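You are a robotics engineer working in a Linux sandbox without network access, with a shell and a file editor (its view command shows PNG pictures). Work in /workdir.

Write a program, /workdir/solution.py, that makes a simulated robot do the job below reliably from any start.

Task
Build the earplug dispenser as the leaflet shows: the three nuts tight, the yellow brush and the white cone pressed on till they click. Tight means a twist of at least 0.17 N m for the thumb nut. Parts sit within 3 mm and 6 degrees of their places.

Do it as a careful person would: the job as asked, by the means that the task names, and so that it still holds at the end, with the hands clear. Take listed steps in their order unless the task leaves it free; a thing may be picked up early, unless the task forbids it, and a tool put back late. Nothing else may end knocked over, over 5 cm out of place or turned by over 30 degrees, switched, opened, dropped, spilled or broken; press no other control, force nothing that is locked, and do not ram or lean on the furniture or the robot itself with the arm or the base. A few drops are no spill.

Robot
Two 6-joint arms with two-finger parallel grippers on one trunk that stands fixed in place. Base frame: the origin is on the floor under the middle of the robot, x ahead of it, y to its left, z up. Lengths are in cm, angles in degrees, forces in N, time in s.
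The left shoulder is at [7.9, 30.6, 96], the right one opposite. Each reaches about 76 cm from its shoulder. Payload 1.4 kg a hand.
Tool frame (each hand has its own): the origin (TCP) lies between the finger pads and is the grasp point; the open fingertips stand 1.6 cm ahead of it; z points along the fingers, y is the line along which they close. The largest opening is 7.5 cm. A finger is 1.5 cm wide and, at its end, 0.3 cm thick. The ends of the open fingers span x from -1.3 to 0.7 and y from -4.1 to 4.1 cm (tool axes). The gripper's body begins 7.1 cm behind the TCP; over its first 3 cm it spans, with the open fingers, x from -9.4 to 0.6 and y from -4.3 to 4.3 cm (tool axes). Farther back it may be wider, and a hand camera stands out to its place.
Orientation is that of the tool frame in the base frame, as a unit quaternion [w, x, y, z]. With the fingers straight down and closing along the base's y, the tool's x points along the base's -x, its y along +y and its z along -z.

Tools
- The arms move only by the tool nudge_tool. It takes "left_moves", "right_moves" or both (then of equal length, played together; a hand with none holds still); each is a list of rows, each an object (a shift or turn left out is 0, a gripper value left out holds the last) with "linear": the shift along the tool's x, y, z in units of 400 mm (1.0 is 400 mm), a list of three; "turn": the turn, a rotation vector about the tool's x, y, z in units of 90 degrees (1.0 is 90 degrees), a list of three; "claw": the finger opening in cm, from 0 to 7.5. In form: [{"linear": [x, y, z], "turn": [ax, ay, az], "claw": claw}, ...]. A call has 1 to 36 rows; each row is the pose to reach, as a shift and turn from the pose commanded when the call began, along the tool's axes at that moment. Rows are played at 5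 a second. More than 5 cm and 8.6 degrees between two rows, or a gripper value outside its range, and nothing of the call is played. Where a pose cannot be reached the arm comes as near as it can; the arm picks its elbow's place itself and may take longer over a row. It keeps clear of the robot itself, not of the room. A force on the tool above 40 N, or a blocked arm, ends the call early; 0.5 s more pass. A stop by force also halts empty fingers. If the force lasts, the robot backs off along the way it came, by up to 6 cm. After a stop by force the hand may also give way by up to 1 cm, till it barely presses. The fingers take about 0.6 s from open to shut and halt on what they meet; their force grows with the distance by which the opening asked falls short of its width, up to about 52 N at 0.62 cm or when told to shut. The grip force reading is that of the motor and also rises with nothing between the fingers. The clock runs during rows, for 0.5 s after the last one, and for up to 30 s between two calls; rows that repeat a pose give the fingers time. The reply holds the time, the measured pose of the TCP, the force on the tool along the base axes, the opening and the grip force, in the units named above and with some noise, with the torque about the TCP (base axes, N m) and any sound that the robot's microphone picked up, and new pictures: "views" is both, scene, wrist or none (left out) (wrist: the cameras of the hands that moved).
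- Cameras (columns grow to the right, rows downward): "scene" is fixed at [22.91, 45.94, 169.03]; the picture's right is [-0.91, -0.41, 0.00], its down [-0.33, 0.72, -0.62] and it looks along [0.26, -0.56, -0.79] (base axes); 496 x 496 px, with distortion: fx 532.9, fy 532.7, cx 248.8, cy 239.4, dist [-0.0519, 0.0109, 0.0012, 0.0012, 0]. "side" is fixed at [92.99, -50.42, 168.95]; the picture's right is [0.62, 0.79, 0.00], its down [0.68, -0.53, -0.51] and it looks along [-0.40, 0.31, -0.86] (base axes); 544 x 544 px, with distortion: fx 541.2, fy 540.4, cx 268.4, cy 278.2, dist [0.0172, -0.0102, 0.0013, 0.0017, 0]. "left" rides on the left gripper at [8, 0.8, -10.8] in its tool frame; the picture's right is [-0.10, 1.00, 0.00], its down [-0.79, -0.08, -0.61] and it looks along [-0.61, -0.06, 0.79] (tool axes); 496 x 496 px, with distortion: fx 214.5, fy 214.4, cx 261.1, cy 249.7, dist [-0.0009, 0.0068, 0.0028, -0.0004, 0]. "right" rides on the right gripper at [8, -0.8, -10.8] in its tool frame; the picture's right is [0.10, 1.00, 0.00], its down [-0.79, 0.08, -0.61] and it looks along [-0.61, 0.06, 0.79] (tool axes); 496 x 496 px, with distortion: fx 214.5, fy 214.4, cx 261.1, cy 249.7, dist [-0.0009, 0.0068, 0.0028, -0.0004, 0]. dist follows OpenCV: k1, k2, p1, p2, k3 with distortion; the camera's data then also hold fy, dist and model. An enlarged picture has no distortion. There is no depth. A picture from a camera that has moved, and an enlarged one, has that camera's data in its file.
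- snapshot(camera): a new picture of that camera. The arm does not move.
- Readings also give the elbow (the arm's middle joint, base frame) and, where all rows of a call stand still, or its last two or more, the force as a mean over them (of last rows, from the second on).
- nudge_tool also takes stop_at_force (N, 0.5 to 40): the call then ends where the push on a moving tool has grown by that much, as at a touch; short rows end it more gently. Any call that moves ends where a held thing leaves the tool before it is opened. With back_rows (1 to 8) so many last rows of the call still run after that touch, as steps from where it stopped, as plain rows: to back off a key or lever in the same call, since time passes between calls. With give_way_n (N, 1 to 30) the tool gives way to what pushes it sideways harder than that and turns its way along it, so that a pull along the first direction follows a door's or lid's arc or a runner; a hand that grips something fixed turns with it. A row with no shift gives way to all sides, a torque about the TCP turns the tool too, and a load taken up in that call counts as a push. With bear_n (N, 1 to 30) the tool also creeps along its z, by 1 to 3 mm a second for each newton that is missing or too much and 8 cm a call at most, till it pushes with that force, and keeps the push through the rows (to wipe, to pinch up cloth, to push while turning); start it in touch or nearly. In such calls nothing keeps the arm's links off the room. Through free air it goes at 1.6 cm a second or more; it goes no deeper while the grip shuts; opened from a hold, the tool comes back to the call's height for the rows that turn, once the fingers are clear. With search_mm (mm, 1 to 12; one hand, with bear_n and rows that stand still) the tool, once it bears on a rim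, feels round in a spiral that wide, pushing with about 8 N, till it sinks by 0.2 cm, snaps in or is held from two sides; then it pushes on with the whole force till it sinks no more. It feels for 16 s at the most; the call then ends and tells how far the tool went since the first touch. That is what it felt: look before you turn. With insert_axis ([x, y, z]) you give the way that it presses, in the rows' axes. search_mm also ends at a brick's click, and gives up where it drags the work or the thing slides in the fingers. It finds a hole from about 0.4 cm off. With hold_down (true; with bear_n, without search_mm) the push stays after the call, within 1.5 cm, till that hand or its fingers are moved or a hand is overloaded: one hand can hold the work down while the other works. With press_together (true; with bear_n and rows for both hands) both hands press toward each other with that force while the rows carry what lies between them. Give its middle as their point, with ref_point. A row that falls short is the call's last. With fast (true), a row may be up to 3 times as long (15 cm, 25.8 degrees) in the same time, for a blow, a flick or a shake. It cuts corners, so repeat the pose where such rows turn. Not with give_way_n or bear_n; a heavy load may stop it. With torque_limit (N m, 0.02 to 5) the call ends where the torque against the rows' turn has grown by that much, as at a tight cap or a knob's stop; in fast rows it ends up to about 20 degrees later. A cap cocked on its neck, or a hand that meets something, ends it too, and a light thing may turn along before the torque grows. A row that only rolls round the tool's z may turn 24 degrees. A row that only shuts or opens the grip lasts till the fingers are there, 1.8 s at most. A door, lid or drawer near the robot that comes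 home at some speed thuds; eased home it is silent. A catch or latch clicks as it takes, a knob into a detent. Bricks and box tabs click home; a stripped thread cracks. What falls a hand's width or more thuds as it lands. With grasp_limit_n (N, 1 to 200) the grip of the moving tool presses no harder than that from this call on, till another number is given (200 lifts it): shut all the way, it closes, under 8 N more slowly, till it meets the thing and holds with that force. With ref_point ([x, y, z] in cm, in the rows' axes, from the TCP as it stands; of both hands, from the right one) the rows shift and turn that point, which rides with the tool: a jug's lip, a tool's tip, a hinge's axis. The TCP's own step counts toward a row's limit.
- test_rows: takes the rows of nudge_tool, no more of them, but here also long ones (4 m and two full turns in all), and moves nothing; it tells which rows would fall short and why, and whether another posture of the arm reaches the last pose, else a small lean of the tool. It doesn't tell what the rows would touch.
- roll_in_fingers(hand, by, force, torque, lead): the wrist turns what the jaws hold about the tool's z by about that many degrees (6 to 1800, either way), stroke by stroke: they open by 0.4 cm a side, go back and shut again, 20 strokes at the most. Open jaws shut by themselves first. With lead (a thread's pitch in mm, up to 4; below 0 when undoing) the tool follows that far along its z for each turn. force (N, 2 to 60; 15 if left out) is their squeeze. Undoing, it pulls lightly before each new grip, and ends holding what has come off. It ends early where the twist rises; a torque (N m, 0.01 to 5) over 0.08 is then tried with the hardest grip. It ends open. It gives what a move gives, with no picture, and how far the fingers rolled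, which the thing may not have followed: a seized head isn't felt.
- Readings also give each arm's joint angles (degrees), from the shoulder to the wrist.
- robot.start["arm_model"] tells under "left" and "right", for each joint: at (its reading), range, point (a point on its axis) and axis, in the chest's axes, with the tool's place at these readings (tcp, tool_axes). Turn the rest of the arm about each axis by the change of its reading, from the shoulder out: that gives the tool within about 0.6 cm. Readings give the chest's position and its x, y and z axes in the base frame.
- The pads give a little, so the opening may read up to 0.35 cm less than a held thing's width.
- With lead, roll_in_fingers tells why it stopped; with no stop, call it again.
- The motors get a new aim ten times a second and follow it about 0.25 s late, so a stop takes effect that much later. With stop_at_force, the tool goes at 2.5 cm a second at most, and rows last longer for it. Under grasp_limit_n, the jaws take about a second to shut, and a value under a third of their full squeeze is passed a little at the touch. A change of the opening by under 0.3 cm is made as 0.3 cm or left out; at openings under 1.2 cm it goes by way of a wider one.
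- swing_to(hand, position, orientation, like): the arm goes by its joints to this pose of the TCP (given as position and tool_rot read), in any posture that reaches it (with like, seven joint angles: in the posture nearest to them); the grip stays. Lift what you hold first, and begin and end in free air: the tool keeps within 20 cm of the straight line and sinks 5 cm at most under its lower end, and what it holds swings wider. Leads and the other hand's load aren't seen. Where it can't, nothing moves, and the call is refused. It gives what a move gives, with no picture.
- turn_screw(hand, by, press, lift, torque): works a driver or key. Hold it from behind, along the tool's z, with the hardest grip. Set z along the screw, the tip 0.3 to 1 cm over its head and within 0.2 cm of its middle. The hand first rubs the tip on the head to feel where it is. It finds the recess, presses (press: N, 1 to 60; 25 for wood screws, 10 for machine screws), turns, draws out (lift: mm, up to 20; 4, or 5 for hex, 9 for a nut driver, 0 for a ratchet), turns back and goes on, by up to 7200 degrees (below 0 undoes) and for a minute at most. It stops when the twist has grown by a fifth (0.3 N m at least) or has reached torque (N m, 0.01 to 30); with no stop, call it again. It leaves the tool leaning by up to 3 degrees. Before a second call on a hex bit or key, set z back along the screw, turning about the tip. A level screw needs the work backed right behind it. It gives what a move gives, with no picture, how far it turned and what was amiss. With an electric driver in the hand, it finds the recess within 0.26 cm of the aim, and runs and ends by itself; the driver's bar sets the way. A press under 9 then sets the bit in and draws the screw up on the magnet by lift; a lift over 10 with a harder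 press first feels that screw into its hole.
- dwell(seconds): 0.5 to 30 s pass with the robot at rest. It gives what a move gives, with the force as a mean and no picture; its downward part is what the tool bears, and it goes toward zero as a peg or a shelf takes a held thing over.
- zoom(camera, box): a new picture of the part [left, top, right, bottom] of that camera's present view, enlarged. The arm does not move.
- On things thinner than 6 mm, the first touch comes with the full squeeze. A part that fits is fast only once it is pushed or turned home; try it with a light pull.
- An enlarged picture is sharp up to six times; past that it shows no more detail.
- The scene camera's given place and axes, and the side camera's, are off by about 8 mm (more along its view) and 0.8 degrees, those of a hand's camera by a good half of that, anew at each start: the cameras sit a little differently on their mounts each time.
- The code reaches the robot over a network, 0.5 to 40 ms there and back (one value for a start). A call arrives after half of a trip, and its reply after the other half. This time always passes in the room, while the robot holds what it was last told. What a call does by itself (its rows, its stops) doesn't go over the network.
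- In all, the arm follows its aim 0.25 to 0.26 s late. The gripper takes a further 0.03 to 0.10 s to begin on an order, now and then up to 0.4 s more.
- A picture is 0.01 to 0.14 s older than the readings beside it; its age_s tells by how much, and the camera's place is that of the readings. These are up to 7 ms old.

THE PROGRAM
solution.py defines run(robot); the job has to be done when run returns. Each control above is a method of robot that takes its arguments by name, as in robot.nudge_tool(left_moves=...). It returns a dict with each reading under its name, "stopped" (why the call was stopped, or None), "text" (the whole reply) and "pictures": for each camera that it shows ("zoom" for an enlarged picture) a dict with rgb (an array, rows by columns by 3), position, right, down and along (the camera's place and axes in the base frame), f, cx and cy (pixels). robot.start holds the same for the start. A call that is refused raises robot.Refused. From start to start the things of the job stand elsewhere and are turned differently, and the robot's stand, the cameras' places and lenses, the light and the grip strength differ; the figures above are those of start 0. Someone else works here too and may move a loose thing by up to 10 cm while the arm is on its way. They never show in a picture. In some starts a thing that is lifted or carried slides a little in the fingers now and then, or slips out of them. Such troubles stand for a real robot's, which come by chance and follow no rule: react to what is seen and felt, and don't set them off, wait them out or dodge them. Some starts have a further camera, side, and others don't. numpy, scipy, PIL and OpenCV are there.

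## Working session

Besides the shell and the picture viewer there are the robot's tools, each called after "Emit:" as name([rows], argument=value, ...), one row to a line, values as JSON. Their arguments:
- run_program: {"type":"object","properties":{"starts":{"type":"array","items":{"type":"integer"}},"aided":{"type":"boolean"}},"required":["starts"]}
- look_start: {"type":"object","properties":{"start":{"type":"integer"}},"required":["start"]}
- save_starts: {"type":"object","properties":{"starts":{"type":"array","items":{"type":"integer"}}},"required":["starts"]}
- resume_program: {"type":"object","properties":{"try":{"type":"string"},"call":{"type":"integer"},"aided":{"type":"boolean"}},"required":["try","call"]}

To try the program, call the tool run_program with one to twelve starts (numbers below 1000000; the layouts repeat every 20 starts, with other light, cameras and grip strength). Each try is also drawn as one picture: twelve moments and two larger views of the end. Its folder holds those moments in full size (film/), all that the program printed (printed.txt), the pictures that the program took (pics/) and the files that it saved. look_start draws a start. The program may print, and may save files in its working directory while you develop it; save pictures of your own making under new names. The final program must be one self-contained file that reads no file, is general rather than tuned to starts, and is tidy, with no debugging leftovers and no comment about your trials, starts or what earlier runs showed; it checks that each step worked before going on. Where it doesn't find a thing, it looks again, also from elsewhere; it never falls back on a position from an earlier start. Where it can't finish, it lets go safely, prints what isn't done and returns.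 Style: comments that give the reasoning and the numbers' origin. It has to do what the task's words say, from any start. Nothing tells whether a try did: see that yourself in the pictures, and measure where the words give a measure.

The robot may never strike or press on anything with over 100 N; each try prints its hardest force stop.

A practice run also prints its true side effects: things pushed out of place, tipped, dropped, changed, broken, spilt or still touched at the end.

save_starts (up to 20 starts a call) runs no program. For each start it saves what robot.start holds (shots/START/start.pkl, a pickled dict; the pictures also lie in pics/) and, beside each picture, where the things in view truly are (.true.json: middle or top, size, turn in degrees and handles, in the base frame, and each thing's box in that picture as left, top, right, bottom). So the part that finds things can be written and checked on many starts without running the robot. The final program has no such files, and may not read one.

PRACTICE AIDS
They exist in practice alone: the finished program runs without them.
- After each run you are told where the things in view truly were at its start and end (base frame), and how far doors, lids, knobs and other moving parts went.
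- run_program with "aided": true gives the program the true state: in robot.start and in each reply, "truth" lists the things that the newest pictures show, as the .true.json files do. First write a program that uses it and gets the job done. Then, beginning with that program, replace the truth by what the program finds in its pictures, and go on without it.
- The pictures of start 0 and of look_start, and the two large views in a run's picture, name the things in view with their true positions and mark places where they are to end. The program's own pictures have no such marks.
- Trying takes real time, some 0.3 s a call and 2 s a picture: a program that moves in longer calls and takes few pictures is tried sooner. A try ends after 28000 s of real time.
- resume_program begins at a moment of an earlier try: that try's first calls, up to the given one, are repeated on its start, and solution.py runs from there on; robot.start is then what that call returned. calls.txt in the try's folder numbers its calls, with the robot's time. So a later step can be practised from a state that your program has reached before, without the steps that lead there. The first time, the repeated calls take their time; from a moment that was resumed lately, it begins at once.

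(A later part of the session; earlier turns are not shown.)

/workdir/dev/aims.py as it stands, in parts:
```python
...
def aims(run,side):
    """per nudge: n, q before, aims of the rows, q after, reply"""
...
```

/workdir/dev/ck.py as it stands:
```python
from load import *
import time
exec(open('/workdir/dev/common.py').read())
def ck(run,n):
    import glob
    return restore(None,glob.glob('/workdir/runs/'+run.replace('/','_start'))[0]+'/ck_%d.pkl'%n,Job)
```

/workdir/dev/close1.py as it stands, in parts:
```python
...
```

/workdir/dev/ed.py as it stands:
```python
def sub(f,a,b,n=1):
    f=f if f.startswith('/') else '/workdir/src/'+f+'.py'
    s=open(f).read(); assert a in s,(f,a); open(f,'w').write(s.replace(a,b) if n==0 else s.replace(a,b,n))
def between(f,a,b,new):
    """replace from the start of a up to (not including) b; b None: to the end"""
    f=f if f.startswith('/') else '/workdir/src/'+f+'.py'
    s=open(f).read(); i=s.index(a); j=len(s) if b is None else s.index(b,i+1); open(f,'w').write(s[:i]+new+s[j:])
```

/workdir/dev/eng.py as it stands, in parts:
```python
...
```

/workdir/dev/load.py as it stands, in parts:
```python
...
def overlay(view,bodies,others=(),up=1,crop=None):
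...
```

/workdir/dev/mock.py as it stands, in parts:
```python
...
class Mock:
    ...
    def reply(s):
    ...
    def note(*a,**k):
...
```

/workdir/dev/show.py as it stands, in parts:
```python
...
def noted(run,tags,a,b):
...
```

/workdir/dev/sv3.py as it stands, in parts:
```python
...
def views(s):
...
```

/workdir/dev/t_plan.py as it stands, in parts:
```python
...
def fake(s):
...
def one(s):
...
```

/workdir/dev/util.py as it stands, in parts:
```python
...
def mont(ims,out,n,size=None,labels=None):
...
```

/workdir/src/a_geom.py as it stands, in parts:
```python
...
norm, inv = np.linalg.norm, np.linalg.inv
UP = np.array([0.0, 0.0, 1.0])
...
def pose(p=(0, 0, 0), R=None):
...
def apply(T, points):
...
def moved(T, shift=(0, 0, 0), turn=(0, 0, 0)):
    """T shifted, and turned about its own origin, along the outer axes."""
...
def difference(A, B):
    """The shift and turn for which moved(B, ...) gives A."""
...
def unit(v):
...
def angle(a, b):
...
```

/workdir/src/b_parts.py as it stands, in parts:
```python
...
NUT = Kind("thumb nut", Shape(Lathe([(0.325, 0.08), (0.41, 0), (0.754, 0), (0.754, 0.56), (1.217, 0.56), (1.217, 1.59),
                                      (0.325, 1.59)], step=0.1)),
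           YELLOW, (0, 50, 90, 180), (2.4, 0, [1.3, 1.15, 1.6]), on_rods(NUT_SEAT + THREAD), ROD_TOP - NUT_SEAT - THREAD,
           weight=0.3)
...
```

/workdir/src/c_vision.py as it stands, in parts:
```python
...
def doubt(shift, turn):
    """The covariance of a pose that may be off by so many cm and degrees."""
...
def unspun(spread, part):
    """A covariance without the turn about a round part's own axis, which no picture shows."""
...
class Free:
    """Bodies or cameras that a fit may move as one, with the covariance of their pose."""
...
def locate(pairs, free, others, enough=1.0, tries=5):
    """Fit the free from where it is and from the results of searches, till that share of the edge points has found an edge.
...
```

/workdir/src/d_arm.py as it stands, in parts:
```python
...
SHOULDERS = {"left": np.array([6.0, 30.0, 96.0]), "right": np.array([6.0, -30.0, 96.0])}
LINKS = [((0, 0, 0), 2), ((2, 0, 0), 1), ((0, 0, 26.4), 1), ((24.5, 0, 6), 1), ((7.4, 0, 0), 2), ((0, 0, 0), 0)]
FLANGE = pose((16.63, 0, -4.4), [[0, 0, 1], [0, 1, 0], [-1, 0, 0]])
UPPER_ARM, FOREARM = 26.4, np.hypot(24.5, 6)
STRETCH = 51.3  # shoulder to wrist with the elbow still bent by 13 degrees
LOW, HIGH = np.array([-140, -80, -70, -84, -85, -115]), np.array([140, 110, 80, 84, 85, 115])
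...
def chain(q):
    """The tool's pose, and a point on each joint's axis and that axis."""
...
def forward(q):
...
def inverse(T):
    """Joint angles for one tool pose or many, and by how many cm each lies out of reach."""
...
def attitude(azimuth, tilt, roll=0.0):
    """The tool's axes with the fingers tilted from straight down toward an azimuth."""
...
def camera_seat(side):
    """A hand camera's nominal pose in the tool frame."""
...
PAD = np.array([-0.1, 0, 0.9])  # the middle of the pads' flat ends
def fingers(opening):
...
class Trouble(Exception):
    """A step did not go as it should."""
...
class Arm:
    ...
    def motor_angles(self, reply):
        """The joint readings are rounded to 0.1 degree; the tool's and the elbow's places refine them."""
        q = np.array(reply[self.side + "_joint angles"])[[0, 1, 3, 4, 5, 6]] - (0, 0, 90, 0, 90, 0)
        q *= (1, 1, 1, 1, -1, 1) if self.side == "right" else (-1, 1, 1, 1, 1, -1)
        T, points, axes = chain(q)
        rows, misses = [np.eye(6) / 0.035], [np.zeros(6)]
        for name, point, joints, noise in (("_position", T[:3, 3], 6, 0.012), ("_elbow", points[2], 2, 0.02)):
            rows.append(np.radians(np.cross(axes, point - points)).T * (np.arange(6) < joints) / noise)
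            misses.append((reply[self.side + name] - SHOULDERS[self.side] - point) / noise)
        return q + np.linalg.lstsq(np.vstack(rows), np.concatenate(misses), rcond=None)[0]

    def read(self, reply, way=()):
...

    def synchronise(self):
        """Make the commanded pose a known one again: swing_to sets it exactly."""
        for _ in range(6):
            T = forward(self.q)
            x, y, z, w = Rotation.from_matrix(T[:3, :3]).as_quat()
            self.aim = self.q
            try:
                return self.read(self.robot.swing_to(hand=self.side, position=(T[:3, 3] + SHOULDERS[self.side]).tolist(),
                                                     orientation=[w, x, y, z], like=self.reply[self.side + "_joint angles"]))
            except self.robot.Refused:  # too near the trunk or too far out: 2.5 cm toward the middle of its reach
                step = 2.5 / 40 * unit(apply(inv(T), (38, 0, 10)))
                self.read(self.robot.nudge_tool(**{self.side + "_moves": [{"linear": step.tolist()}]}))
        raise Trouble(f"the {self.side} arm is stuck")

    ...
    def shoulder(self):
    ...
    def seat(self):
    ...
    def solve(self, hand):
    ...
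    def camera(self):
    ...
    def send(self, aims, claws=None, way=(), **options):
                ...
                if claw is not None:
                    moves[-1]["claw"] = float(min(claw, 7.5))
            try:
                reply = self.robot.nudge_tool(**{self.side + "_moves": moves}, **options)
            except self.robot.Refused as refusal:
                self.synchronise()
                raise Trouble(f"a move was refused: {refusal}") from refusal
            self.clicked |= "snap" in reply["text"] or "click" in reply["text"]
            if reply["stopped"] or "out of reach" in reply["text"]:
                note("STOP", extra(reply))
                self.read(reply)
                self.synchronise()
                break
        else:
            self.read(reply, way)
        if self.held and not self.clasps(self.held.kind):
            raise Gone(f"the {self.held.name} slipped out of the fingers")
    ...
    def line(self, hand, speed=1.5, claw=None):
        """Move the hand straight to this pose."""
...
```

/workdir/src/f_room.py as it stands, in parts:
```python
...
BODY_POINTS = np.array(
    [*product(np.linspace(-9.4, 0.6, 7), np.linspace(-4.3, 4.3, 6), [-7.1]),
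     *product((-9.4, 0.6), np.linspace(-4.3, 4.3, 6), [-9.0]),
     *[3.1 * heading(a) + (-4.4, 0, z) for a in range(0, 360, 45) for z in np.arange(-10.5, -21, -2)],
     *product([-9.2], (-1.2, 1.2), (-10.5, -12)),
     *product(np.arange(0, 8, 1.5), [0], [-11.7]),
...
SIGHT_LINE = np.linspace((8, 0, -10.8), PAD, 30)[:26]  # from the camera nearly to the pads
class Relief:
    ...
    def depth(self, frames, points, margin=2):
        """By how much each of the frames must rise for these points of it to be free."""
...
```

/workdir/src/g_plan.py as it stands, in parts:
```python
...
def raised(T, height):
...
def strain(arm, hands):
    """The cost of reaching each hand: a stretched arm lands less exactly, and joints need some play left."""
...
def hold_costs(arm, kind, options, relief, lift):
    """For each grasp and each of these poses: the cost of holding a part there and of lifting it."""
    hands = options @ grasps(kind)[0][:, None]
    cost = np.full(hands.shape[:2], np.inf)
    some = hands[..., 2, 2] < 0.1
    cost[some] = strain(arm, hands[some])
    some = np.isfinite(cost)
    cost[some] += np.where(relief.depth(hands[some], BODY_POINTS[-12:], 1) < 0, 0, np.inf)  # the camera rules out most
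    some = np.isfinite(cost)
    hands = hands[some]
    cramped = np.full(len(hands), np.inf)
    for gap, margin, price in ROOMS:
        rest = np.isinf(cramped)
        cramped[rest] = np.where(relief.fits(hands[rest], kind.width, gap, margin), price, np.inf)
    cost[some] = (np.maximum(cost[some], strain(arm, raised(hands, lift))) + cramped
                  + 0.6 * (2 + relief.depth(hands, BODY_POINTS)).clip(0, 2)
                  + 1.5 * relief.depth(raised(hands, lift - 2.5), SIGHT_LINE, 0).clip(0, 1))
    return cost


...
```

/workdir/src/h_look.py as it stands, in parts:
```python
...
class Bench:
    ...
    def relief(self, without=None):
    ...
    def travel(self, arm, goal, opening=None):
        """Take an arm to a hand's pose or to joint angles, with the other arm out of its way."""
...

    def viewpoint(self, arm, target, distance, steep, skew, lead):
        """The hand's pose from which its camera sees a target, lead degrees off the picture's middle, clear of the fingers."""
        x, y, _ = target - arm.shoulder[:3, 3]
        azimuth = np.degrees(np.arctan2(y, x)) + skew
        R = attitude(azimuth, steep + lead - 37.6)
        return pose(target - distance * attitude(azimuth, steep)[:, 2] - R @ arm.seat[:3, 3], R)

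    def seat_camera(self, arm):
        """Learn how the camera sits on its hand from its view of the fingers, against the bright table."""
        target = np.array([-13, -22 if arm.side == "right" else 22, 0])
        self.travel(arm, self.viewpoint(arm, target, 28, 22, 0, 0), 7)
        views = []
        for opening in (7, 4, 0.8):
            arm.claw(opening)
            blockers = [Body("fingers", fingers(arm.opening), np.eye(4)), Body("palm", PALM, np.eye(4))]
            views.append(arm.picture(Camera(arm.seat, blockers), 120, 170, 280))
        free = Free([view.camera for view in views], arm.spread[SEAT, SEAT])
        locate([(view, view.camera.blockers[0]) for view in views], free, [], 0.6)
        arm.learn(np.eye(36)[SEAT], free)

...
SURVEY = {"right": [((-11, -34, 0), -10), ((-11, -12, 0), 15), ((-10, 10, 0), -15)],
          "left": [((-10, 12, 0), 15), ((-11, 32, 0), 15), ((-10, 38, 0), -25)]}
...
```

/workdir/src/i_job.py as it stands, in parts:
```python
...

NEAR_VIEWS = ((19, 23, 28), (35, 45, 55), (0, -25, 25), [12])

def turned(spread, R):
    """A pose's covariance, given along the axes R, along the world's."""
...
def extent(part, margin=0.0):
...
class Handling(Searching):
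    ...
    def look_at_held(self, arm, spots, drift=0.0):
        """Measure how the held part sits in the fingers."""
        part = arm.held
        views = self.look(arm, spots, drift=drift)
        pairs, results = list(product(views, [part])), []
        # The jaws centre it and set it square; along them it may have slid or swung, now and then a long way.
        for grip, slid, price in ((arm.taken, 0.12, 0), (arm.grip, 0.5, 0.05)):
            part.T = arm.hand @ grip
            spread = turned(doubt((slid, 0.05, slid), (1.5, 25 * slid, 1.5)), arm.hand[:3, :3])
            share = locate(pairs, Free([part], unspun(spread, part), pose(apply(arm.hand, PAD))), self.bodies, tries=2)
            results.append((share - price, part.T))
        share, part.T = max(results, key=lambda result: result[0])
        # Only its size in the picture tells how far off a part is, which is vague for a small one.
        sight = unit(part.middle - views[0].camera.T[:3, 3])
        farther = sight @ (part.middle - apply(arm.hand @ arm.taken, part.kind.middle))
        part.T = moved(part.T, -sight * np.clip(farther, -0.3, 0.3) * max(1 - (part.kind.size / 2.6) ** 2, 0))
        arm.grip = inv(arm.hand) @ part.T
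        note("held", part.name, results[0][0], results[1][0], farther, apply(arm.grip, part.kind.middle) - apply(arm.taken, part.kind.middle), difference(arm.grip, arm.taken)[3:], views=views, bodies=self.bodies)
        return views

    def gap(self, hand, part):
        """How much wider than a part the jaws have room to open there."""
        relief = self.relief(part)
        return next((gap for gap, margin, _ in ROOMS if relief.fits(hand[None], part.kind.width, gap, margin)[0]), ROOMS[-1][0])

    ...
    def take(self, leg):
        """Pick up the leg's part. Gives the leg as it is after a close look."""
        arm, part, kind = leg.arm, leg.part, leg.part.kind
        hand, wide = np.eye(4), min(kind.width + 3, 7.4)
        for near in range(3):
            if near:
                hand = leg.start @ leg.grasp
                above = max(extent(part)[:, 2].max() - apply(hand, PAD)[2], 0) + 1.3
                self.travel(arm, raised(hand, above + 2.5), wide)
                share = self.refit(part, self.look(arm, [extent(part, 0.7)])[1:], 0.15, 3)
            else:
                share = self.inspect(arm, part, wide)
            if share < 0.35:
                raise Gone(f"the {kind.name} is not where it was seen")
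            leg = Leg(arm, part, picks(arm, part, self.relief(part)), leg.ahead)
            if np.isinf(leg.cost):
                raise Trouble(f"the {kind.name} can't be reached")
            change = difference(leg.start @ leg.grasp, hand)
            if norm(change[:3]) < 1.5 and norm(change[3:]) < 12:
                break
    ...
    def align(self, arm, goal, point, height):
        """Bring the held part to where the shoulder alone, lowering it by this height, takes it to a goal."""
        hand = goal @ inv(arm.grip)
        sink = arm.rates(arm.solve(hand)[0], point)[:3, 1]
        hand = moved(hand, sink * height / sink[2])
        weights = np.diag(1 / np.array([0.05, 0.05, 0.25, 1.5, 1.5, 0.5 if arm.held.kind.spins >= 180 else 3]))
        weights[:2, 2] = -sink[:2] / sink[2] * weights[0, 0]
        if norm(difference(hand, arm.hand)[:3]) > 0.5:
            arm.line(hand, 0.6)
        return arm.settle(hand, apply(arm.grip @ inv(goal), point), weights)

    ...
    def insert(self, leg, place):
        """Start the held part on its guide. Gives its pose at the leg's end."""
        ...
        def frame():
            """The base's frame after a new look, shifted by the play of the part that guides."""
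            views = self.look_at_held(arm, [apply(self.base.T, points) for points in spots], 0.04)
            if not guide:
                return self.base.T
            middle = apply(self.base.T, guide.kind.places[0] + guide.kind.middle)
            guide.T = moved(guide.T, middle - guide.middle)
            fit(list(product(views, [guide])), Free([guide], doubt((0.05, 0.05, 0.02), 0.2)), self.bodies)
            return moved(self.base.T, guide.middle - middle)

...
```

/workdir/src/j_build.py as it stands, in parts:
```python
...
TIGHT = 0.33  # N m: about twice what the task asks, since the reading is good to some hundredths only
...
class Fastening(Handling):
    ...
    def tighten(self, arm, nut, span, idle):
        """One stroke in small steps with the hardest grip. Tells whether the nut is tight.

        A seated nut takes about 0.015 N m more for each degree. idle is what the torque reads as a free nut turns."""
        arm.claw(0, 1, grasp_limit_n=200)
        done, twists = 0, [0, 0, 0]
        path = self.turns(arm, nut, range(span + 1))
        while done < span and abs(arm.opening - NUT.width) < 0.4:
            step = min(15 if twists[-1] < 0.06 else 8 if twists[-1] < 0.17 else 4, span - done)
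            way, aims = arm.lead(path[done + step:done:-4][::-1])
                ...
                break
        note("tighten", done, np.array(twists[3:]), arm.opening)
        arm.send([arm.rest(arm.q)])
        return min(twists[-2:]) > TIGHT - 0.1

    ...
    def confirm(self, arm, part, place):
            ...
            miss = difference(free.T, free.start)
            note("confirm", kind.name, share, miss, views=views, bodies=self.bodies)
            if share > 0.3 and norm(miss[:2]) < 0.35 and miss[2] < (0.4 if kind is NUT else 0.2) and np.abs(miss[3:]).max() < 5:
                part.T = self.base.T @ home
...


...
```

```bash
cd /workdir/dev; python show.py 028/152 right 1032 1041 | cut -c1-170; grep -E "(found|closer) cone" ../runs/028_start143/log.txt; cat > s_.py <<'E'
from aims import *
from show import noted
for i,q,a,q1,r in aims('028/152','right'):
    if 1033<=i<=1038: print(i,len(a)); print(a[::4].round())
I=[(n,overlay(v,B,v.camera.blockers)) for run,tag,a,b in(('028/143','refit',1024,1035),('028/152','held',1037,1037)) for n,V,B in noted(run,tag,a,b) for v in V]
mont([i for n,i in I],'/tmp/a.png',4,labels=[n for n,i in I],size=400)
E
python s_.py
```

```text
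1032 nudge 6 [-51.02  77.94 -47.1   76.79  37.28  40.3 ] [42.64, -55.68, 77.1] [1.5, -2.0, -0.1] 2.88 
1033 nudge 9 [ 0.22 -3.13  0.2   2.94  0.11  0.2 ] [42.77, -55.53, 79.78] [-2.0, 2.3, 0.1] 2.88 
1034 nudge 36 [ 109.42  -40.33   74.74 -131.14 -108.99  -26.69] [43.27, 1.43, 92.08] [-0.3, 0.0, 1.1] 2.88 
1035 nudge 11 [  0.06  28.14  -5.96 -23.58  -0.71   0.2 ] [43.35, 1.52, 77.89] [0.9, -0.5, -0.3] 2.88 
1038 nudge 36 [  1.33  13.89 -20.56 -15.89  -3.61 -46.4 ] [44.69, 3.62, 77.91] [-2.0, -1.6, 3.7] 2.88 stopped in row 34 (right hand): the force on the tool passed its lim
1039 swing 0 [-0.03 -0.12  0.06  0.18 -0.2   0.59] [44.7, 3.59, 77.94] [-2.4, -1.1, 1.5] 2.88 
1040 nudge 36 [-92.87 -44.56   0.13 125.82  72.6   91.2 ] [46.54, -52.93, 86.6] [3.7, -1.9, -0.5] 2.88 
1041 nudge 12 [ -5.21   7.99   9.89 -12.9    4.72   5.7 ] [43.28, -53.71, 77.45] [-1.5, 0.9, -0.6] 2.88 
84 closer cone 0.42 [ 13.01 -25.87 0.62] 0.42 [ 13.05 -25.89 0.48] 1.22
84 found cone 0.42 [ 13.05 -25.89 0.48] 1.22
1032 found cone 0.44 [ 13.09 -25.9 0.49] 0.85
1033 9
[[-51.  75. -46.  78.  37.  40.]
 [-50.  73. -45.  80.  39.  41.]
 [-51.  74. -46.  79.  37.  40.]]
1034 36
[[-51.  72. -48.  81.  38.  40.]
 [-50.  67. -53.  83.  39.  42.]
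 [-38.  61. -51.  82.  24.  37.]
 [-25.  56. -45.  72.  11.  34.]
 [-12.  49. -35.  56.  -2.  30.]
 [  2.  43. -21.  35. -17.  27.]
 [ 18.  38.  -6.  12. -33.  23.]
 [ 34.  35.   9. -15. -49.  19.]
 [ 49.  31.  20. -36. -64.  15.]]
1035 11
[[ 59.  41.  29. -59. -74.  15.]
 [ 59.  61.  22. -74. -74.  15.]
 [ 59.  64.  21. -76. -74.  15.]]
1038 36
[[ 59.  65.  20. -77. -71.  12.]
 [ 59.  67.  18. -78. -71.   7.]
 [ 59.  70.  15. -79. -70.   1.]
 [ 59.  73.  13. -81. -70.  -4.]
 [ 59.  76.  11. -82. -69. -10.]
 [ 59.  79.   8. -83. -69. -16.]
 [ 59.  81.   6. -85. -69. -21.]
 [ 59.  84.   3. -86. -68. -27.]
 [ 59.  87.   1. -87. -68. -32.]]
```

View /tmp/a.png

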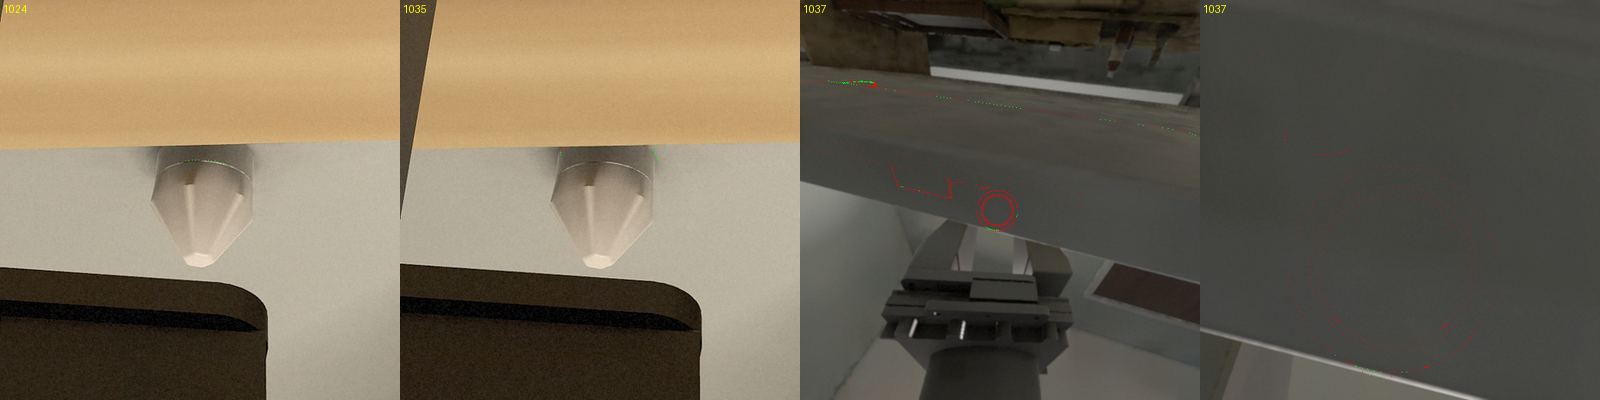

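```bash
cd /workdir/dev; cat > stat.py <<'E'
import re,glob,sys,numpy as np
num=lambda s:[float(x) for x in re.findall(r'-?\d+\.?\d*',s)]
for f in sorted(glob.glob('/workdir/runs/%s_start*/log.txt'%sys.argv[1])):
    print('==',f.split('/')[-2]); name='';att=0;prev=''
    for l in open(f):
        w=l.split(); l=l.strip()
        if len(w)<2: continue
        if w[1]=='LEG':
            if att>1: print('  attempts',w[0],name,att)
            name=' '.join(w[2:4]); att=0
        if w[1]=='sink' and prev!='sink': att+=1
        if w[1]=='held':
            v=num(l)
            if max(v[1:3])<.45 or np.abs(v[4:7]).max()>.35 or np.abs(v[7:]).max()>5: print(' ',l)
        if w[1]=='refit' and num(l)[1]<.45: print(' ',l)
        if w[1]=='look' and (num(l)[2]<.4 or num(l)[3]>6): print(' ',l)
        if w[1]=='confirm':
            v=num(l)
            if v[1]<.45 or np.hypot(*v[2:4])>.25 or abs(v[4])>.15 or np.abs(v[5:]).max()>3: print(' ',l)
        if w[1]=='settle' and num(l)[2]>2: print(' ',l,name)
        if w[1]=='took' and np.abs(num(l)[3:6]).max()>.2: print(' ',l)
        if w[1]=='press' and ('snap' in l or num(l)[1]>26): print('  press',name,w[2])
        if w[1]=='found' and num(l)[1]<.38: print(' ',l)
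        prev=w[1]
E
mv stat.py odd.py; python odd.py 028 | cut -c1-130; python eng.py 028 2>&1 | cut -c1-150 | tail -30
```

```text
== 028_start143
  55 look left 0.66 0.28 1.22 [-0.98 -0.49 0.89 -1.54 1.37 1.72]
  370 confirm short sleeve 0.56 [ 0.05 -0. -0.31 -0.26 0.94 0. ]
  attempts 546 wheel left 3
  565 held collar plate 0.62 0.55 0.31 [-0.36 0.04 0.14] [2.21 0.4 3.87]
  861 held thumb nut 0.67 0.69 0.88 [-0.37 0.02 0.56] [-0.38 8.35 -0.39]
  907 held thumb nut 0.69 0.70 0.83 [-0.34 0.02 0.53] [-0.02 8.43 0.01]
  911 confirm thumb nut 0.80 [ 0.06 0.27 -0.86 4.24 -2.24 -0. ]
  attempts 980 thumb nut 3
  993 look right 0.57 0.55 6.25 [0.01 0.13 0.07 0.4 0.01 1.23]
  press brush right 20
  1035 refit cone 0.40 [ 13.03 -25.78 -1.09] 0.01
  1050 held cone 0.59 0.50 0.39 [-0.22 -0.07 0.24] [-8.04 -1.1 8.85]
  1060 held cone 0.50 0.57 0.33 [-0.19 -0.08 0.19] [-8.69 -1.23 9.46]
  1065 held cone 0.46 0.61 0.33 [-0.2 -0.08 0.19] [-9.86 -1.51 8.55]
  press cone right 20
== 028_start146
  470 confirm thumb nut 0.73 [ 0.15 -0.02 -0.17 0.2 1.32 -0. ]
  577 confirm thumb nut 0.78 [ 0.1 0.01 -0.22 0.75 0.67 -0. ]
  press brush right 20
  press cone right 20
== 028_start151
  attempts 160 long sleeve 2
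  407 held glide ring 0.60 0.65 0.78 [-0.32 0.05 0.46] [-3.38 0.48 5.54]
  attempts 421 glide ring 2
  attempts 656 thumb nut 3
  670 held thumb nut 0.54 0.48 -0.04 [ 0. -0.04 -0.01] [-0.42 5.11 0.51]
  879 settle 3 3.85 thumb nut
  press brush right 20
  press cone right 26
  attempts 1045 cone right 2
  1086 look right 0.00 0.00 0.00 [0. 0. 0. 0. 0. 0.]
  1089 look right 0.00 0.00 0.00 [0. 0. 0. 0. 0. 0.]
== 028_start152
  81 refit cup 0.11 [-12.88 16.25 0.36] 10.78
  114 held cup 0.59 0.54 0.04 [ 0.05 -0.02 0.07] [ 0.29 6.2 -0.32]
  141 settle 10 2.53 long sleeve
  attempts 185 long sleeve 2
  attempts 370 short sleeve 2
  attempts 413 short sleeve 2
  464 held glide ring 0.60 0.61 1.23 [-0.61 -0.01 0.81] [ 0.13 2.14 -0.18]
  467 held glide ring 0.62 0.69 1.44 [-0.72 -0.02 0.99] [ 0.16 1.49 -0.23]
  attempts 508 glide ring 2
  attempts 558 wheel left 2
  896 confirm thumb nut 0.74 [-0.03 -0.06 -0.51 -0.54 -0.31 -0. ]
  944 settle 3 3.80 thumb nut
  press brush right 20
  1016 confirm brush 0.43 [-0.05 -0.09 0.06 0.53 -0.87 -0. ]
  1037 look right 0.08 0.07 0.46 [-0.01 -0.03 -0.02 -0.09 0.03 -0. ]
  1037 held cone 0.00 0.03 -0.09 [-0.67 0.01 -0.67] [-0.17 45.24 0.01]
  1093 settle 10 2.56 cone right
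  press cone right 20
  1114 confirm cone 0.43 [-0.05 0.1 -0.01 -0.81 -0.16 0.26]
  attempts 1163 card left 2
thumb nut     143  907 elev  75 along  0.29 side  0.11 z -1.19 | farther  0.35 sd 0.24 sinks 11
thumb nut     146  465 elev  37 along -0.05 side -0.05 z -0.75 | farther  0.17 sd 0.01 sinks 3
thumb nut     146  572 elev  57 along  0.05 side  0.01 z -0.83 | farther  0.11 sd 0.07 sinks 3
thumb nut     146  660 elev  49 along  0.10 side -0.05 z -0.44 | farther  0.02 sd 0.01 sinks 3
thumb nut     151  531 elev  -3 along  0.04 side -0.01 z -0.21 | farther  0.14 sd 0.01 sinks 7
thumb nut     151  553 elev  -1 along -0.14 side  0.03 z -0.54 | farther  0.14 sd 0.01 sinks 17
thumb nut     151  686 elev   8 along -0.04 side  0.03 z -0.49 | farther  0.16 sd 0.10 sinks 2
thumb nut     151  821 elev  26 along  0.16 side  0.08 z -0.69 | farther  0.00 sd 0.00 sinks 5
thumb nut     152  630 elev  -3 along -0.12 side -0.02 z -0.67 | farther  0.22 sd 0.03 sinks 2
thumb nut     152  759 elev  -3 along  0.07 side  0.01 z -0.50 | farther  0.24 sd 0.06 sinks 3
thumb nut     152  891 elev  84 along -0.04 side  0.00 z -0.44 | farther  0.10 sd 0.04 sinks 3
brush         143 1015 elev   7 along -0.04 side -0.05 z -0.45 | farther  0.03 sd 0.03 sinks 3
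brush         146  748 elev  55 along  0.00 side -0.03 z -0.50 | farther  0.02 sd 0.04 sinks 3
brush         151  989 elev  11 along  0.00 side -0.02 z -0.48 | farther  0.00 sd 0.02 sinks 5
brush         152 1010 elev   4 along  0.25 side -0.00 z -0.45 | farther  0.08 sd 0.07 sinks 7
cone          143 1065 elev   9 along  0.06 side  0.02 z -0.75 | farther  0.33 sd 0.03 sinks 3
cone          146  799 elev  54 along  0.04 side -0.07 z -0.86 | farther -0.05 sd 0.04 sinks 3
cone          151 1021 elev  14 along  0.04 side  0.02 z -0.29 | farther  0.11 sd 0.02 sinks 4
cone          151 1038 elev  14 along  0.02 side -0.00 z -0.64 | farther  0.11 sd 0.01 sinks 7
cone          152 1108 elev  15 along  0.15 side -0.01 z -0.73 | farther  0.09 sd 0.00 sinks 4
card          143 1100 elev   3 along -0.20 side -0.03 z -0.51 | farther  0.06 sd 0.05 sinks 3
card          146  829 elev   6 along -0.16 side -0.04 z -0.47 | farther  0.00 sd 0.03 sinks 3
card          151 1074 elev   6 along -0.31 side -0.04 z -0.63 | farther  0.06 sd 0.06 sinks 3
card          152 1158 elev   3 along -0.14 side -0.02 z -0.83 | farther  0.00 sd 0.01 sinks 11
tube          143 1131 elev -14 along -0.00 side -0.01 z -0.76 | farther -0.05 sd 0.01 sinks 3
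tube          146  866 elev  14 along -0.05 side -0.01 z -0.85 | farther  0.00 sd 0.01 sinks 3
tube          151 1104 elev -13 along -0.03 side  0.01 z -0.57 | farther -0.07 sd 0.01 sinks 3
lid           143 1165 elev   6 along -0.00 side -0.07 z -0.72 | farther  0.06 sd 0.00 sinks 3
lid           146  903 elev  42 along -0.08 side -0.02 z -0.68 | farther  0.05 sd 0.00 sinks 2
lid           151 1140 elev   8 along -0.06 side  0.00 z -0.71 | farther  0.01 sd 0.01 sinks 3
```

```bash
cd /workdir; cat > dev/nuts.py <<'E'
import re,glob,sys
for f in sorted(glob.glob('/workdir/runs/%s_start*/log.txt'%sys.argv[1])):
    o=''
    for l in open(f):
        w=l.split()
        if len(w)<2: continue
        if w[1]=='nut': o+=' H%.0f'%(100*(float(w[3])-9.3))
        if w[1]=='stroke': o+=' %.0f'%(100*float(w[5]))+('' if 8<float(w[4])<22 else '(%sN)'%w[4][:-3])
        if w[1]=='tighten': o+=' T'+w[2]
        if w[1]=='SAVED':
            if o: print(f.split('/')[-2][9:],o,'real',int(w[3])-t)
            o=''; t=int(w[3])
E
python dev/nuts.py 028
```

```text
143  H60 9 8 10 7 9 5 6 H45 6 10 5 7 10 8 8 H27 7 7 11 12 8 9 8 H11 8 8 8 8 11 T80 T61 H0 real 1124
143  H58 10 7 5 7 7 8 5 H36 5 5 7 5 9 5 7 H15 6 7 5 5 5 T110 T19 H-1 real 1010
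143  H64 6 8 6 6 5 7 6 H38 4 5 6 6 6 7 0 H17 7 5 9 14 T19 H3 real 837
146  H55 4 5 7 5(7N) 9 4 7(7N) H20 6(7N) 7 3 6 1(7N) T164 H-3 real 772
146  H59 7 7 1 6 8 4 4(6N) H16 3(7N) 5 12 T23 H-4 real 602
146  H58 4 0 5 -1 3 7 6 H18 3 5 15 T19 H2 real 673
151  H60 8(7N) 5(7N) 6 11 8(6N) 10 9 H45 14 10(6N) 8 7 9 9(6N) 6 H32 11 11(6N) 11 9 9 6(6N) 6 H16 10 6(7N) 10 11(6N) 12 10 12 H4 6 11 T27 H4 real 1149
151  H62 9 6 4(8N) 8 3 7(7N) 9 H43 10 9 5 6(7N) 8(8N) 9(7N) 10(7N) H25 6(7N) 6 8(7N) 6 7 10(7N) 10 H7 9(7N) 8(7N) 11 T95 T27 H2 real 1267
151  H59 5(7N) 9 5 6(7N) 6(7N) 6 9(7N) H35 7(7N) 8 5 7(7N) 9 11 10(7N) H11 7 7 H5 8(7N) 10 T23 H-1 real 790
152  H59 7 7 11 9 7 7(8N) 7 H45 6 9 8 13 8(8N) 11 9 H27 10 9 9 9 9 9 7 H9 11 8 7 11 T85 T58 H0 real 1142
152  H59 9 10 9 14 15 8 13 H41 8 8 8 9 7 7 6 H23 12 11 9 10 8 9 7 H5 10 8 T90 T31 H-2 real 1159
152  H62 8 9 6 6 5 9 6 H37 8 3 9 9 9 5 5 H13 9 H10 6 7 17 T27 H0 real 833
```

```bash
cd /workdir/dev; grep -hE "glide ring" ../runs/028_start*/log.txt | grep -E "held|refit|took" | cut -c1-110; cat > s_.py <<'E'
from aims import *
from show import noted
I=[(n,overlay(V[-1],B,V[-1].camera.blockers)) for run,tag,a,b in(('028/152','refit,held',446,467),('028/151','refit,held',390,407)) for n,V,B in noted(run,tag,a,b)[-3:]]
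mont([i for n,i in I],'/tmp/a.png',3,labels=[n for n,i in I],size=496)
E
python s_.py
```

```text
442 refit glide ring 0.70 [-6.95 32.58 0.73] 0.19
445 refit glide ring 0.76 [-6.84 32.62 0.76] 0.17
450 took glide ring right 2.44 53.40 [-0.03 0.02 0.06 -0.1 -0.24 -0.14]
454 held glide ring 0.70 0.63 -0.01 [-0.14 0.01 -0.08] [ 0.66 -0.96 -0.95]
460 held glide ring 0.64 0.55 -0.02 [-0.11 -0.01 -0.07] [ 0.6 1.29 -0.88]
475 held glide ring 0.68 0.61 -0.04 [-0.12 -0.02 -0.08] [ 0.76 0.05 -1.14]
335 refit glide ring 0.73 [-7.02 32.53 0.75] 0.03
338 refit glide ring 0.64 [-7.03 32.51 0.75] 0.05
341 took glide ring right 2.44 56.10 [ 0.07 0.06 -0.08 0.04 -0.15 -0.17]
345 held glide ring 0.69 0.59 0.25 [-0.11 0. 0.01] [ 1.37 0.03 -0.5 ]
355 held glide ring 0.66 0.60 0.16 [-0.09 -0. -0. ] [ 0.85 -1.72 -0.31]
367 held glide ring 0.66 0.58 0.21 [-0.1 -0. 0.01] [ 0.83 1.33 -0.3 ]
378 refit glide ring 0.69 [-6.97 32.58 0.74] 0.13
381 refit glide ring 0.74 [-6.95 32.68 0.74] 0.19
387 took glide ring right 2.45 52.50 [ 0.07 0.11 0.01 0. -1.21 -1.19]
391 held glide ring 0.62 0.61 -0.01 [-0.05 0.04 -0.04] [-2.68 1.98 4.12]
396 held glide ring 0.61 0.60 -0.02 [-0.02 0.04 -0.02] [-2.47 3.82 3.79]
407 held glide ring 0.60 0.65 0.78 [-0.32 0.05 0.46] [-3.38 0.48 5.54]
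410 held glide ring 0.60 0.59 0.05 [-0.08 0.04 -0.04] [-3.18 0.69 4.87]
415 held glide ring 0.66 0.63 0.07 [-0.05 0.04 -0.01] [-3.08 2.72 4.72]
448 refit glide ring 0.54 [-7. 32.43 0.74] 0.08
451 refit glide ring 0.57 [-6.98 32.58 0.73] 0.16
460 took glide ring right 2.43 56.50 [ 0.08 0.08 -0.11 0.46 -0.67 -0.28]
464 held glide ring 0.60 0.61 1.23 [-0.61 -0.01 0.81] [ 0.13 2.14 -0.18]
467 held glide ring 0.62 0.69 1.44 [-0.72 -0.02 0.99] [ 0.16 1.49 -0.23]
485 held glide ring 0.57 0.51 0.10 [-0.09 -0.01 -0.03] [ 0.31 1.53 -0.45]
501 held glide ring 0.56 0.53 0.03 [-0.08 -0.01 -0.04] [ 0.01 2.01 -0.01]
```

View /tmp/a.png

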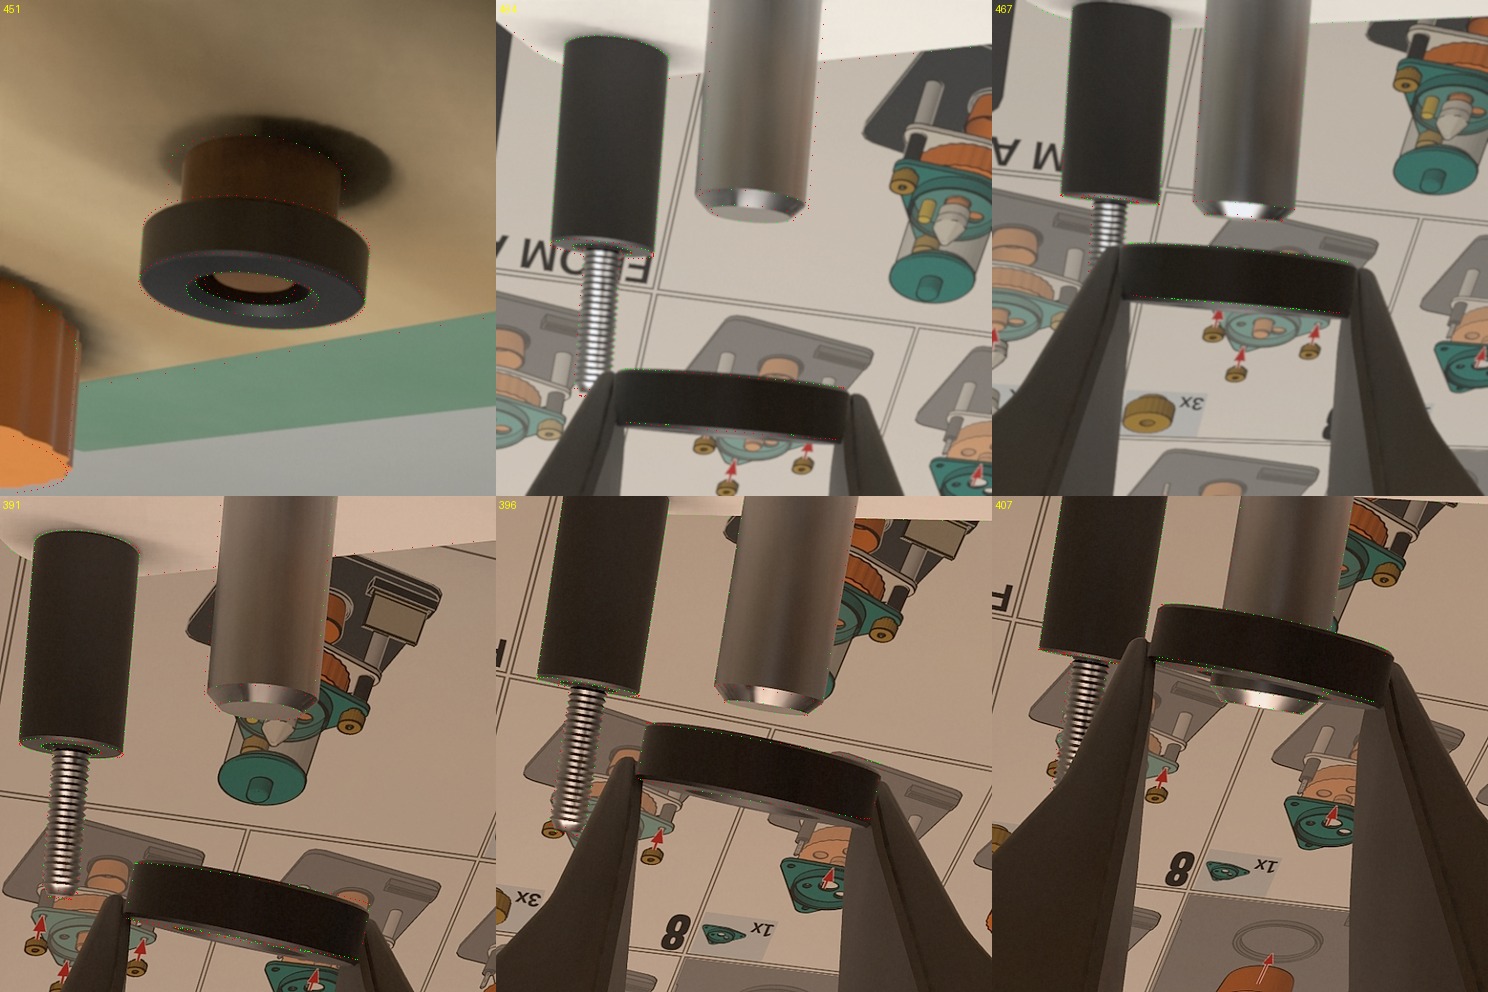

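```bash
cd /workdir/dev; cat > s_.py <<'E'
from ed import *
between('d_arm','    def synchronise(self):','            except self.robot.Refused:  # too near','''    def synchronise(self):
        """Make the commanded pose a known one again, with the elbow bent the usual way: swing_to sets both."""
        for _ in range(6):
            self.aim = inverse(forward(self.q))[0]
            T, like = forward(self.aim), np.insert(self.aim * SENSES[self.side] + MIDDLES, 2, 0)
            x, y, z, w = Rotation.from_matrix(T[:3, :3]).as_quat()
            try:
                return self.read(self.robot.swing_to(hand=self.side, position=(T[:3, 3] + SHOULDERS[self.side]).tolist(),
                                                     orientation=[w, x, y, z], like=like.tolist()))
''')
between('d_arm','        q = np.array(reply[self.side + "_joint angles"])','        T, points, axes = chain(q)\n        rows, misses','''        q = (np.delete(reply[self.side + "_joint angles"], 2) - MIDDLES) * SENSES[self.side]
''')
sub('d_arm','LINKS = [','''# Of the seven joint readings the third stays 0. The others count from these middles, in these senses.
MIDDLES, SENSES = (0, 0, 90, 0, 90, 0), {"left": (-1, 1, 1, 1, 1, -1), "right": (1, 1, 1, 1, -1, 1)}
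LINKS = [''')
sub('d_arm','''            if reply["stopped"] or "out of reach" in reply["text"]:''','''            if reply["stopped"] or "out of reach" in reply["text"] or self.motor_angles(reply)[2] < STRAIGHT + 5:''')
sub('d_arm','STRETCH = 51.3  #','STRAIGHT = np.degrees(np.arctan2(6, 24.5)) - 90  # the third joint\'s angle with the elbow straight\nSTRETCH = 51.3  #')
between('h_look','    def viewpoint(self','    def seat_camera','''    def viewpoint(self, arm, target, distance, slant, skew, lead):
        """The hand's pose from which its camera sees a target, lead degrees off the picture's middle, clear of the fingers.

        The view slants from the vertical as asked, or more where the arm would else be stretched."""
        x, y, _ = target - arm.shoulder[:3, 3]
        azimuth = np.degrees(np.arctan2(y, x)) + skew
        for tilt in range(slant, 78, 3):
            R = attitude(azimuth, tilt + lead - angle(arm.seat[:3, 2], UP))
            hand = pose(target - distance * attitude(azimuth, tilt)[:, 2] - R @ arm.seat[:3, 3], R)
            if arm.solve(hand)[1] < -2.5:
                break
        return hand

''')
sub('h_look','''        target = np.array([-13, -22 if arm.side == "right" else 22, 0])
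''','''        target = np.array([-13, np.clip(arm.shoulder[1, 3], -26, 26), 0])
''') if 0 else 0
sub('i_job','NEAR_VIEWS = ((19, 23, 28), ','NEAR_VIEWS = ((19, 23, 28, 34), ')
between('i_job','        pairs, results = list(product(views, [part])), []','        arm.grip = inv(arm.hand) @ part.T\n        note','''        pairs, results, pad = list(product(views, [part])), [(0.25, arm.hand @ arm.grip)], apply(arm.hand, PAD)
        # The jaws centre it and set it square; along them it may have slid or swung, now and then a long way.
        for grip, slid, price in ((arm.taken, 0.12, 0), (arm.grip, 0.5, 0.05)):
            part.T = arm.hand @ grip
            spread = turned(doubt((slid, 0.05, slid), (1.5, 25 * slid, 1.5)), arm.hand[:3, :3])
            share = locate(pairs, Free([part], unspun(spread, part), pose(pad)), self.bodies, tries=2)
            results.append((share - price, part.T))
        part.T = max(results, key=lambda result: result[0])[1]
        # Only its size in the picture tells how far off a part is, which is vague for a small one. That is
        # taken to lie where it has slid least, and parts slide up or down more readily than sideways.
        sight, slide = unit(pad - views[0].camera.T[:3, 3]), apply(part.T @ inv(arm.taken), PAD) - pad
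        leaning = sight * (1, 1, 0.3)
        farther = leaning @ slide / (leaning @ sight)
        part.T = moved(part.T, -sight * farther * np.clip(2.8 - part.kind.size, 0, 0.9))
''')
sub('i_job','results[0][0], results[1][0], farther','results[1][0], results[2][0], farther')
sub('i_job','''                self.travel(arm, raised(hand, above + 2.5), wide)
''','''                self.travel(arm, raised(hand, above + 2.5), wide)
                if self.relief(part).depth(arm.hand[None], SIGHT_LINE, 0)[0] > 0:
                    break  # something hides it from here, so the first look has to do
''')
sub('i_job','''            views = self.look_at_held(arm, [apply(self.base.T, points) for points in spots], 0.04)
''','''            views = self.look_at_held(arm, [apply(self.base.T, points) for points in spots], 0.04)
            if not self.suits(arm, self.base.T @ end):
                raise Trouble(f"the {kind.name} has swung in the fingers")
''')
sub('i_job','''    def gap(self, hand, part):''','''    def suits(self, arm, goal):
        """Whether the held part, as it has swung in the fingers, can still be brought to a goal."""
        hands = (goal @ inv(arm.grip))[None]
        return (norm(difference(arm.grip, arm.taken)[3:]) < 10
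                or strain(arm, hands)[0] < 10 and self.relief(arm.held).depth(hands, BODY_POINTS, 1)[0] < 0)

    def gap(self, hand, part):''')
between('i_job','        part = arm.held\n        self.travel(arm, raised(goal, 1.5)','        hand = goal @ inv(arm.grip)\n        arm.line(raised(hand, 0.5)','''        part, hand, floor = arm.held, goal @ inv(arm.taken), apply(goal, arm.held.kind.corners)[:, 2].min()
        self.travel(arm, raised(hand, 1.5 + max(floor - apply(hand @ arm.grip, part.kind.corners)[:, 2].min(), 0)))
        self.look_at_held(arm, [extent(part, 0.7)])
        if not self.suits(arm, goal):
            goal = raised(part.T, floor - extent(part)[:, 2].min())
''')
sub('g_plan','+ 1.5 * relief.depth(raised(hands, lift - 2.5), SIGHT_LINE, 0)','+ 2.5 * relief.depth(raised(hands, lift - 2.5), SIGHT_LINE, 0)')
# tighten
sub('j_build','done, twists = 0, [0, 0, 0]','done, twists = 0, [0, 0.1]')
sub('j_build','np.array(twists[3:])','np.array(twists[2:])')
sub('j_build','return min(twists[-2:]) > TIGHT - 0.1','return twists[-1] > TIGHT - 0.03 and twists[-2] > TIGHT - 0.1')
# confirm
sub('j_build','''            note("confirm"''','''            sight = unit(part.middle - views[0].camera.T[:3, 3])
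            if sight[2] < -0.6 and miss[2] < 0:  # it can't be under its place; from above it may only look so
                miss[:3] -= sight * miss[2] / sight[2]
            note("confirm"''')
sub('j_build','''            if share > 0.3 and norm(miss[:2]) < 0.35 and miss[2] < (0.4 if kind is NUT else 0.2) and np.abs(miss[3:]).max() < 5:''',
'''            if (share > 0.3 and norm(miss[:2]) < 0.35 and miss[2] < (0.4 if kind is NUT else 0.2)
                    and np.abs(miss[3:]).max() < max(5, 12 / kind.size)):''')
E
python s_.py; cat > s_.py <<'E'
from t_plan import *
for s in (0,3,6):
    B=fake(s)
    for A in B.arms:
        A.camera_seat=camera_seat(A.side)
        H=[B.viewpoint(A,np.array([-13, -22 if A.side == "right" else 22, 0]),28,22,0,0)]+[B.viewpoint(A,np.array(t),40,32,k,25) for t,k in SURVEY[A.side]]
        print(s,A.side,[(round(angle(h[:3,2],-UP)),round(float(A.solve(h)[1]),1),round(h[2,3]),round(float(strain(A,h)),1)) for h in H])
E
python s_.py
```

```text
0 right [(16, -3.8, 13, inf), (19, -8.1, 26, 0.0), (19, -9.9, 26, 0.0), (19, -3.1, 26, 1.0)]
0 left [(10, -3.1, 13, inf), (22, -4.6, 26, 0.3), (19, -9.0, 26, 0.0), (19, -8.6, 26, 0.1)]
3 right [(16, -3.1, 13, inf), (19, -6.7, 26, 0.0), (19, -10.2, 26, 0.0), (19, -5.0, 26, 0.3)]
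3 left [(7, -2.7, 12, 1.8), (25, -4.8, 25, 0.3), (19, -8.0, 26, 0.0), (19, -8.1, 26, 0.1)]
6 right [(16, -12.5, 13, 0.0), (19, -11.1, 26, 0.0), (19, -18.1, 26, 1.0), (19, -16.6, 26, 0.0)]
6 left [(13, -3.6, 13, inf), (22, -4.6, 26, 0.3), (19, -13.5, 26, 0.0), (19, -14.8, 26, 0.1)]
```

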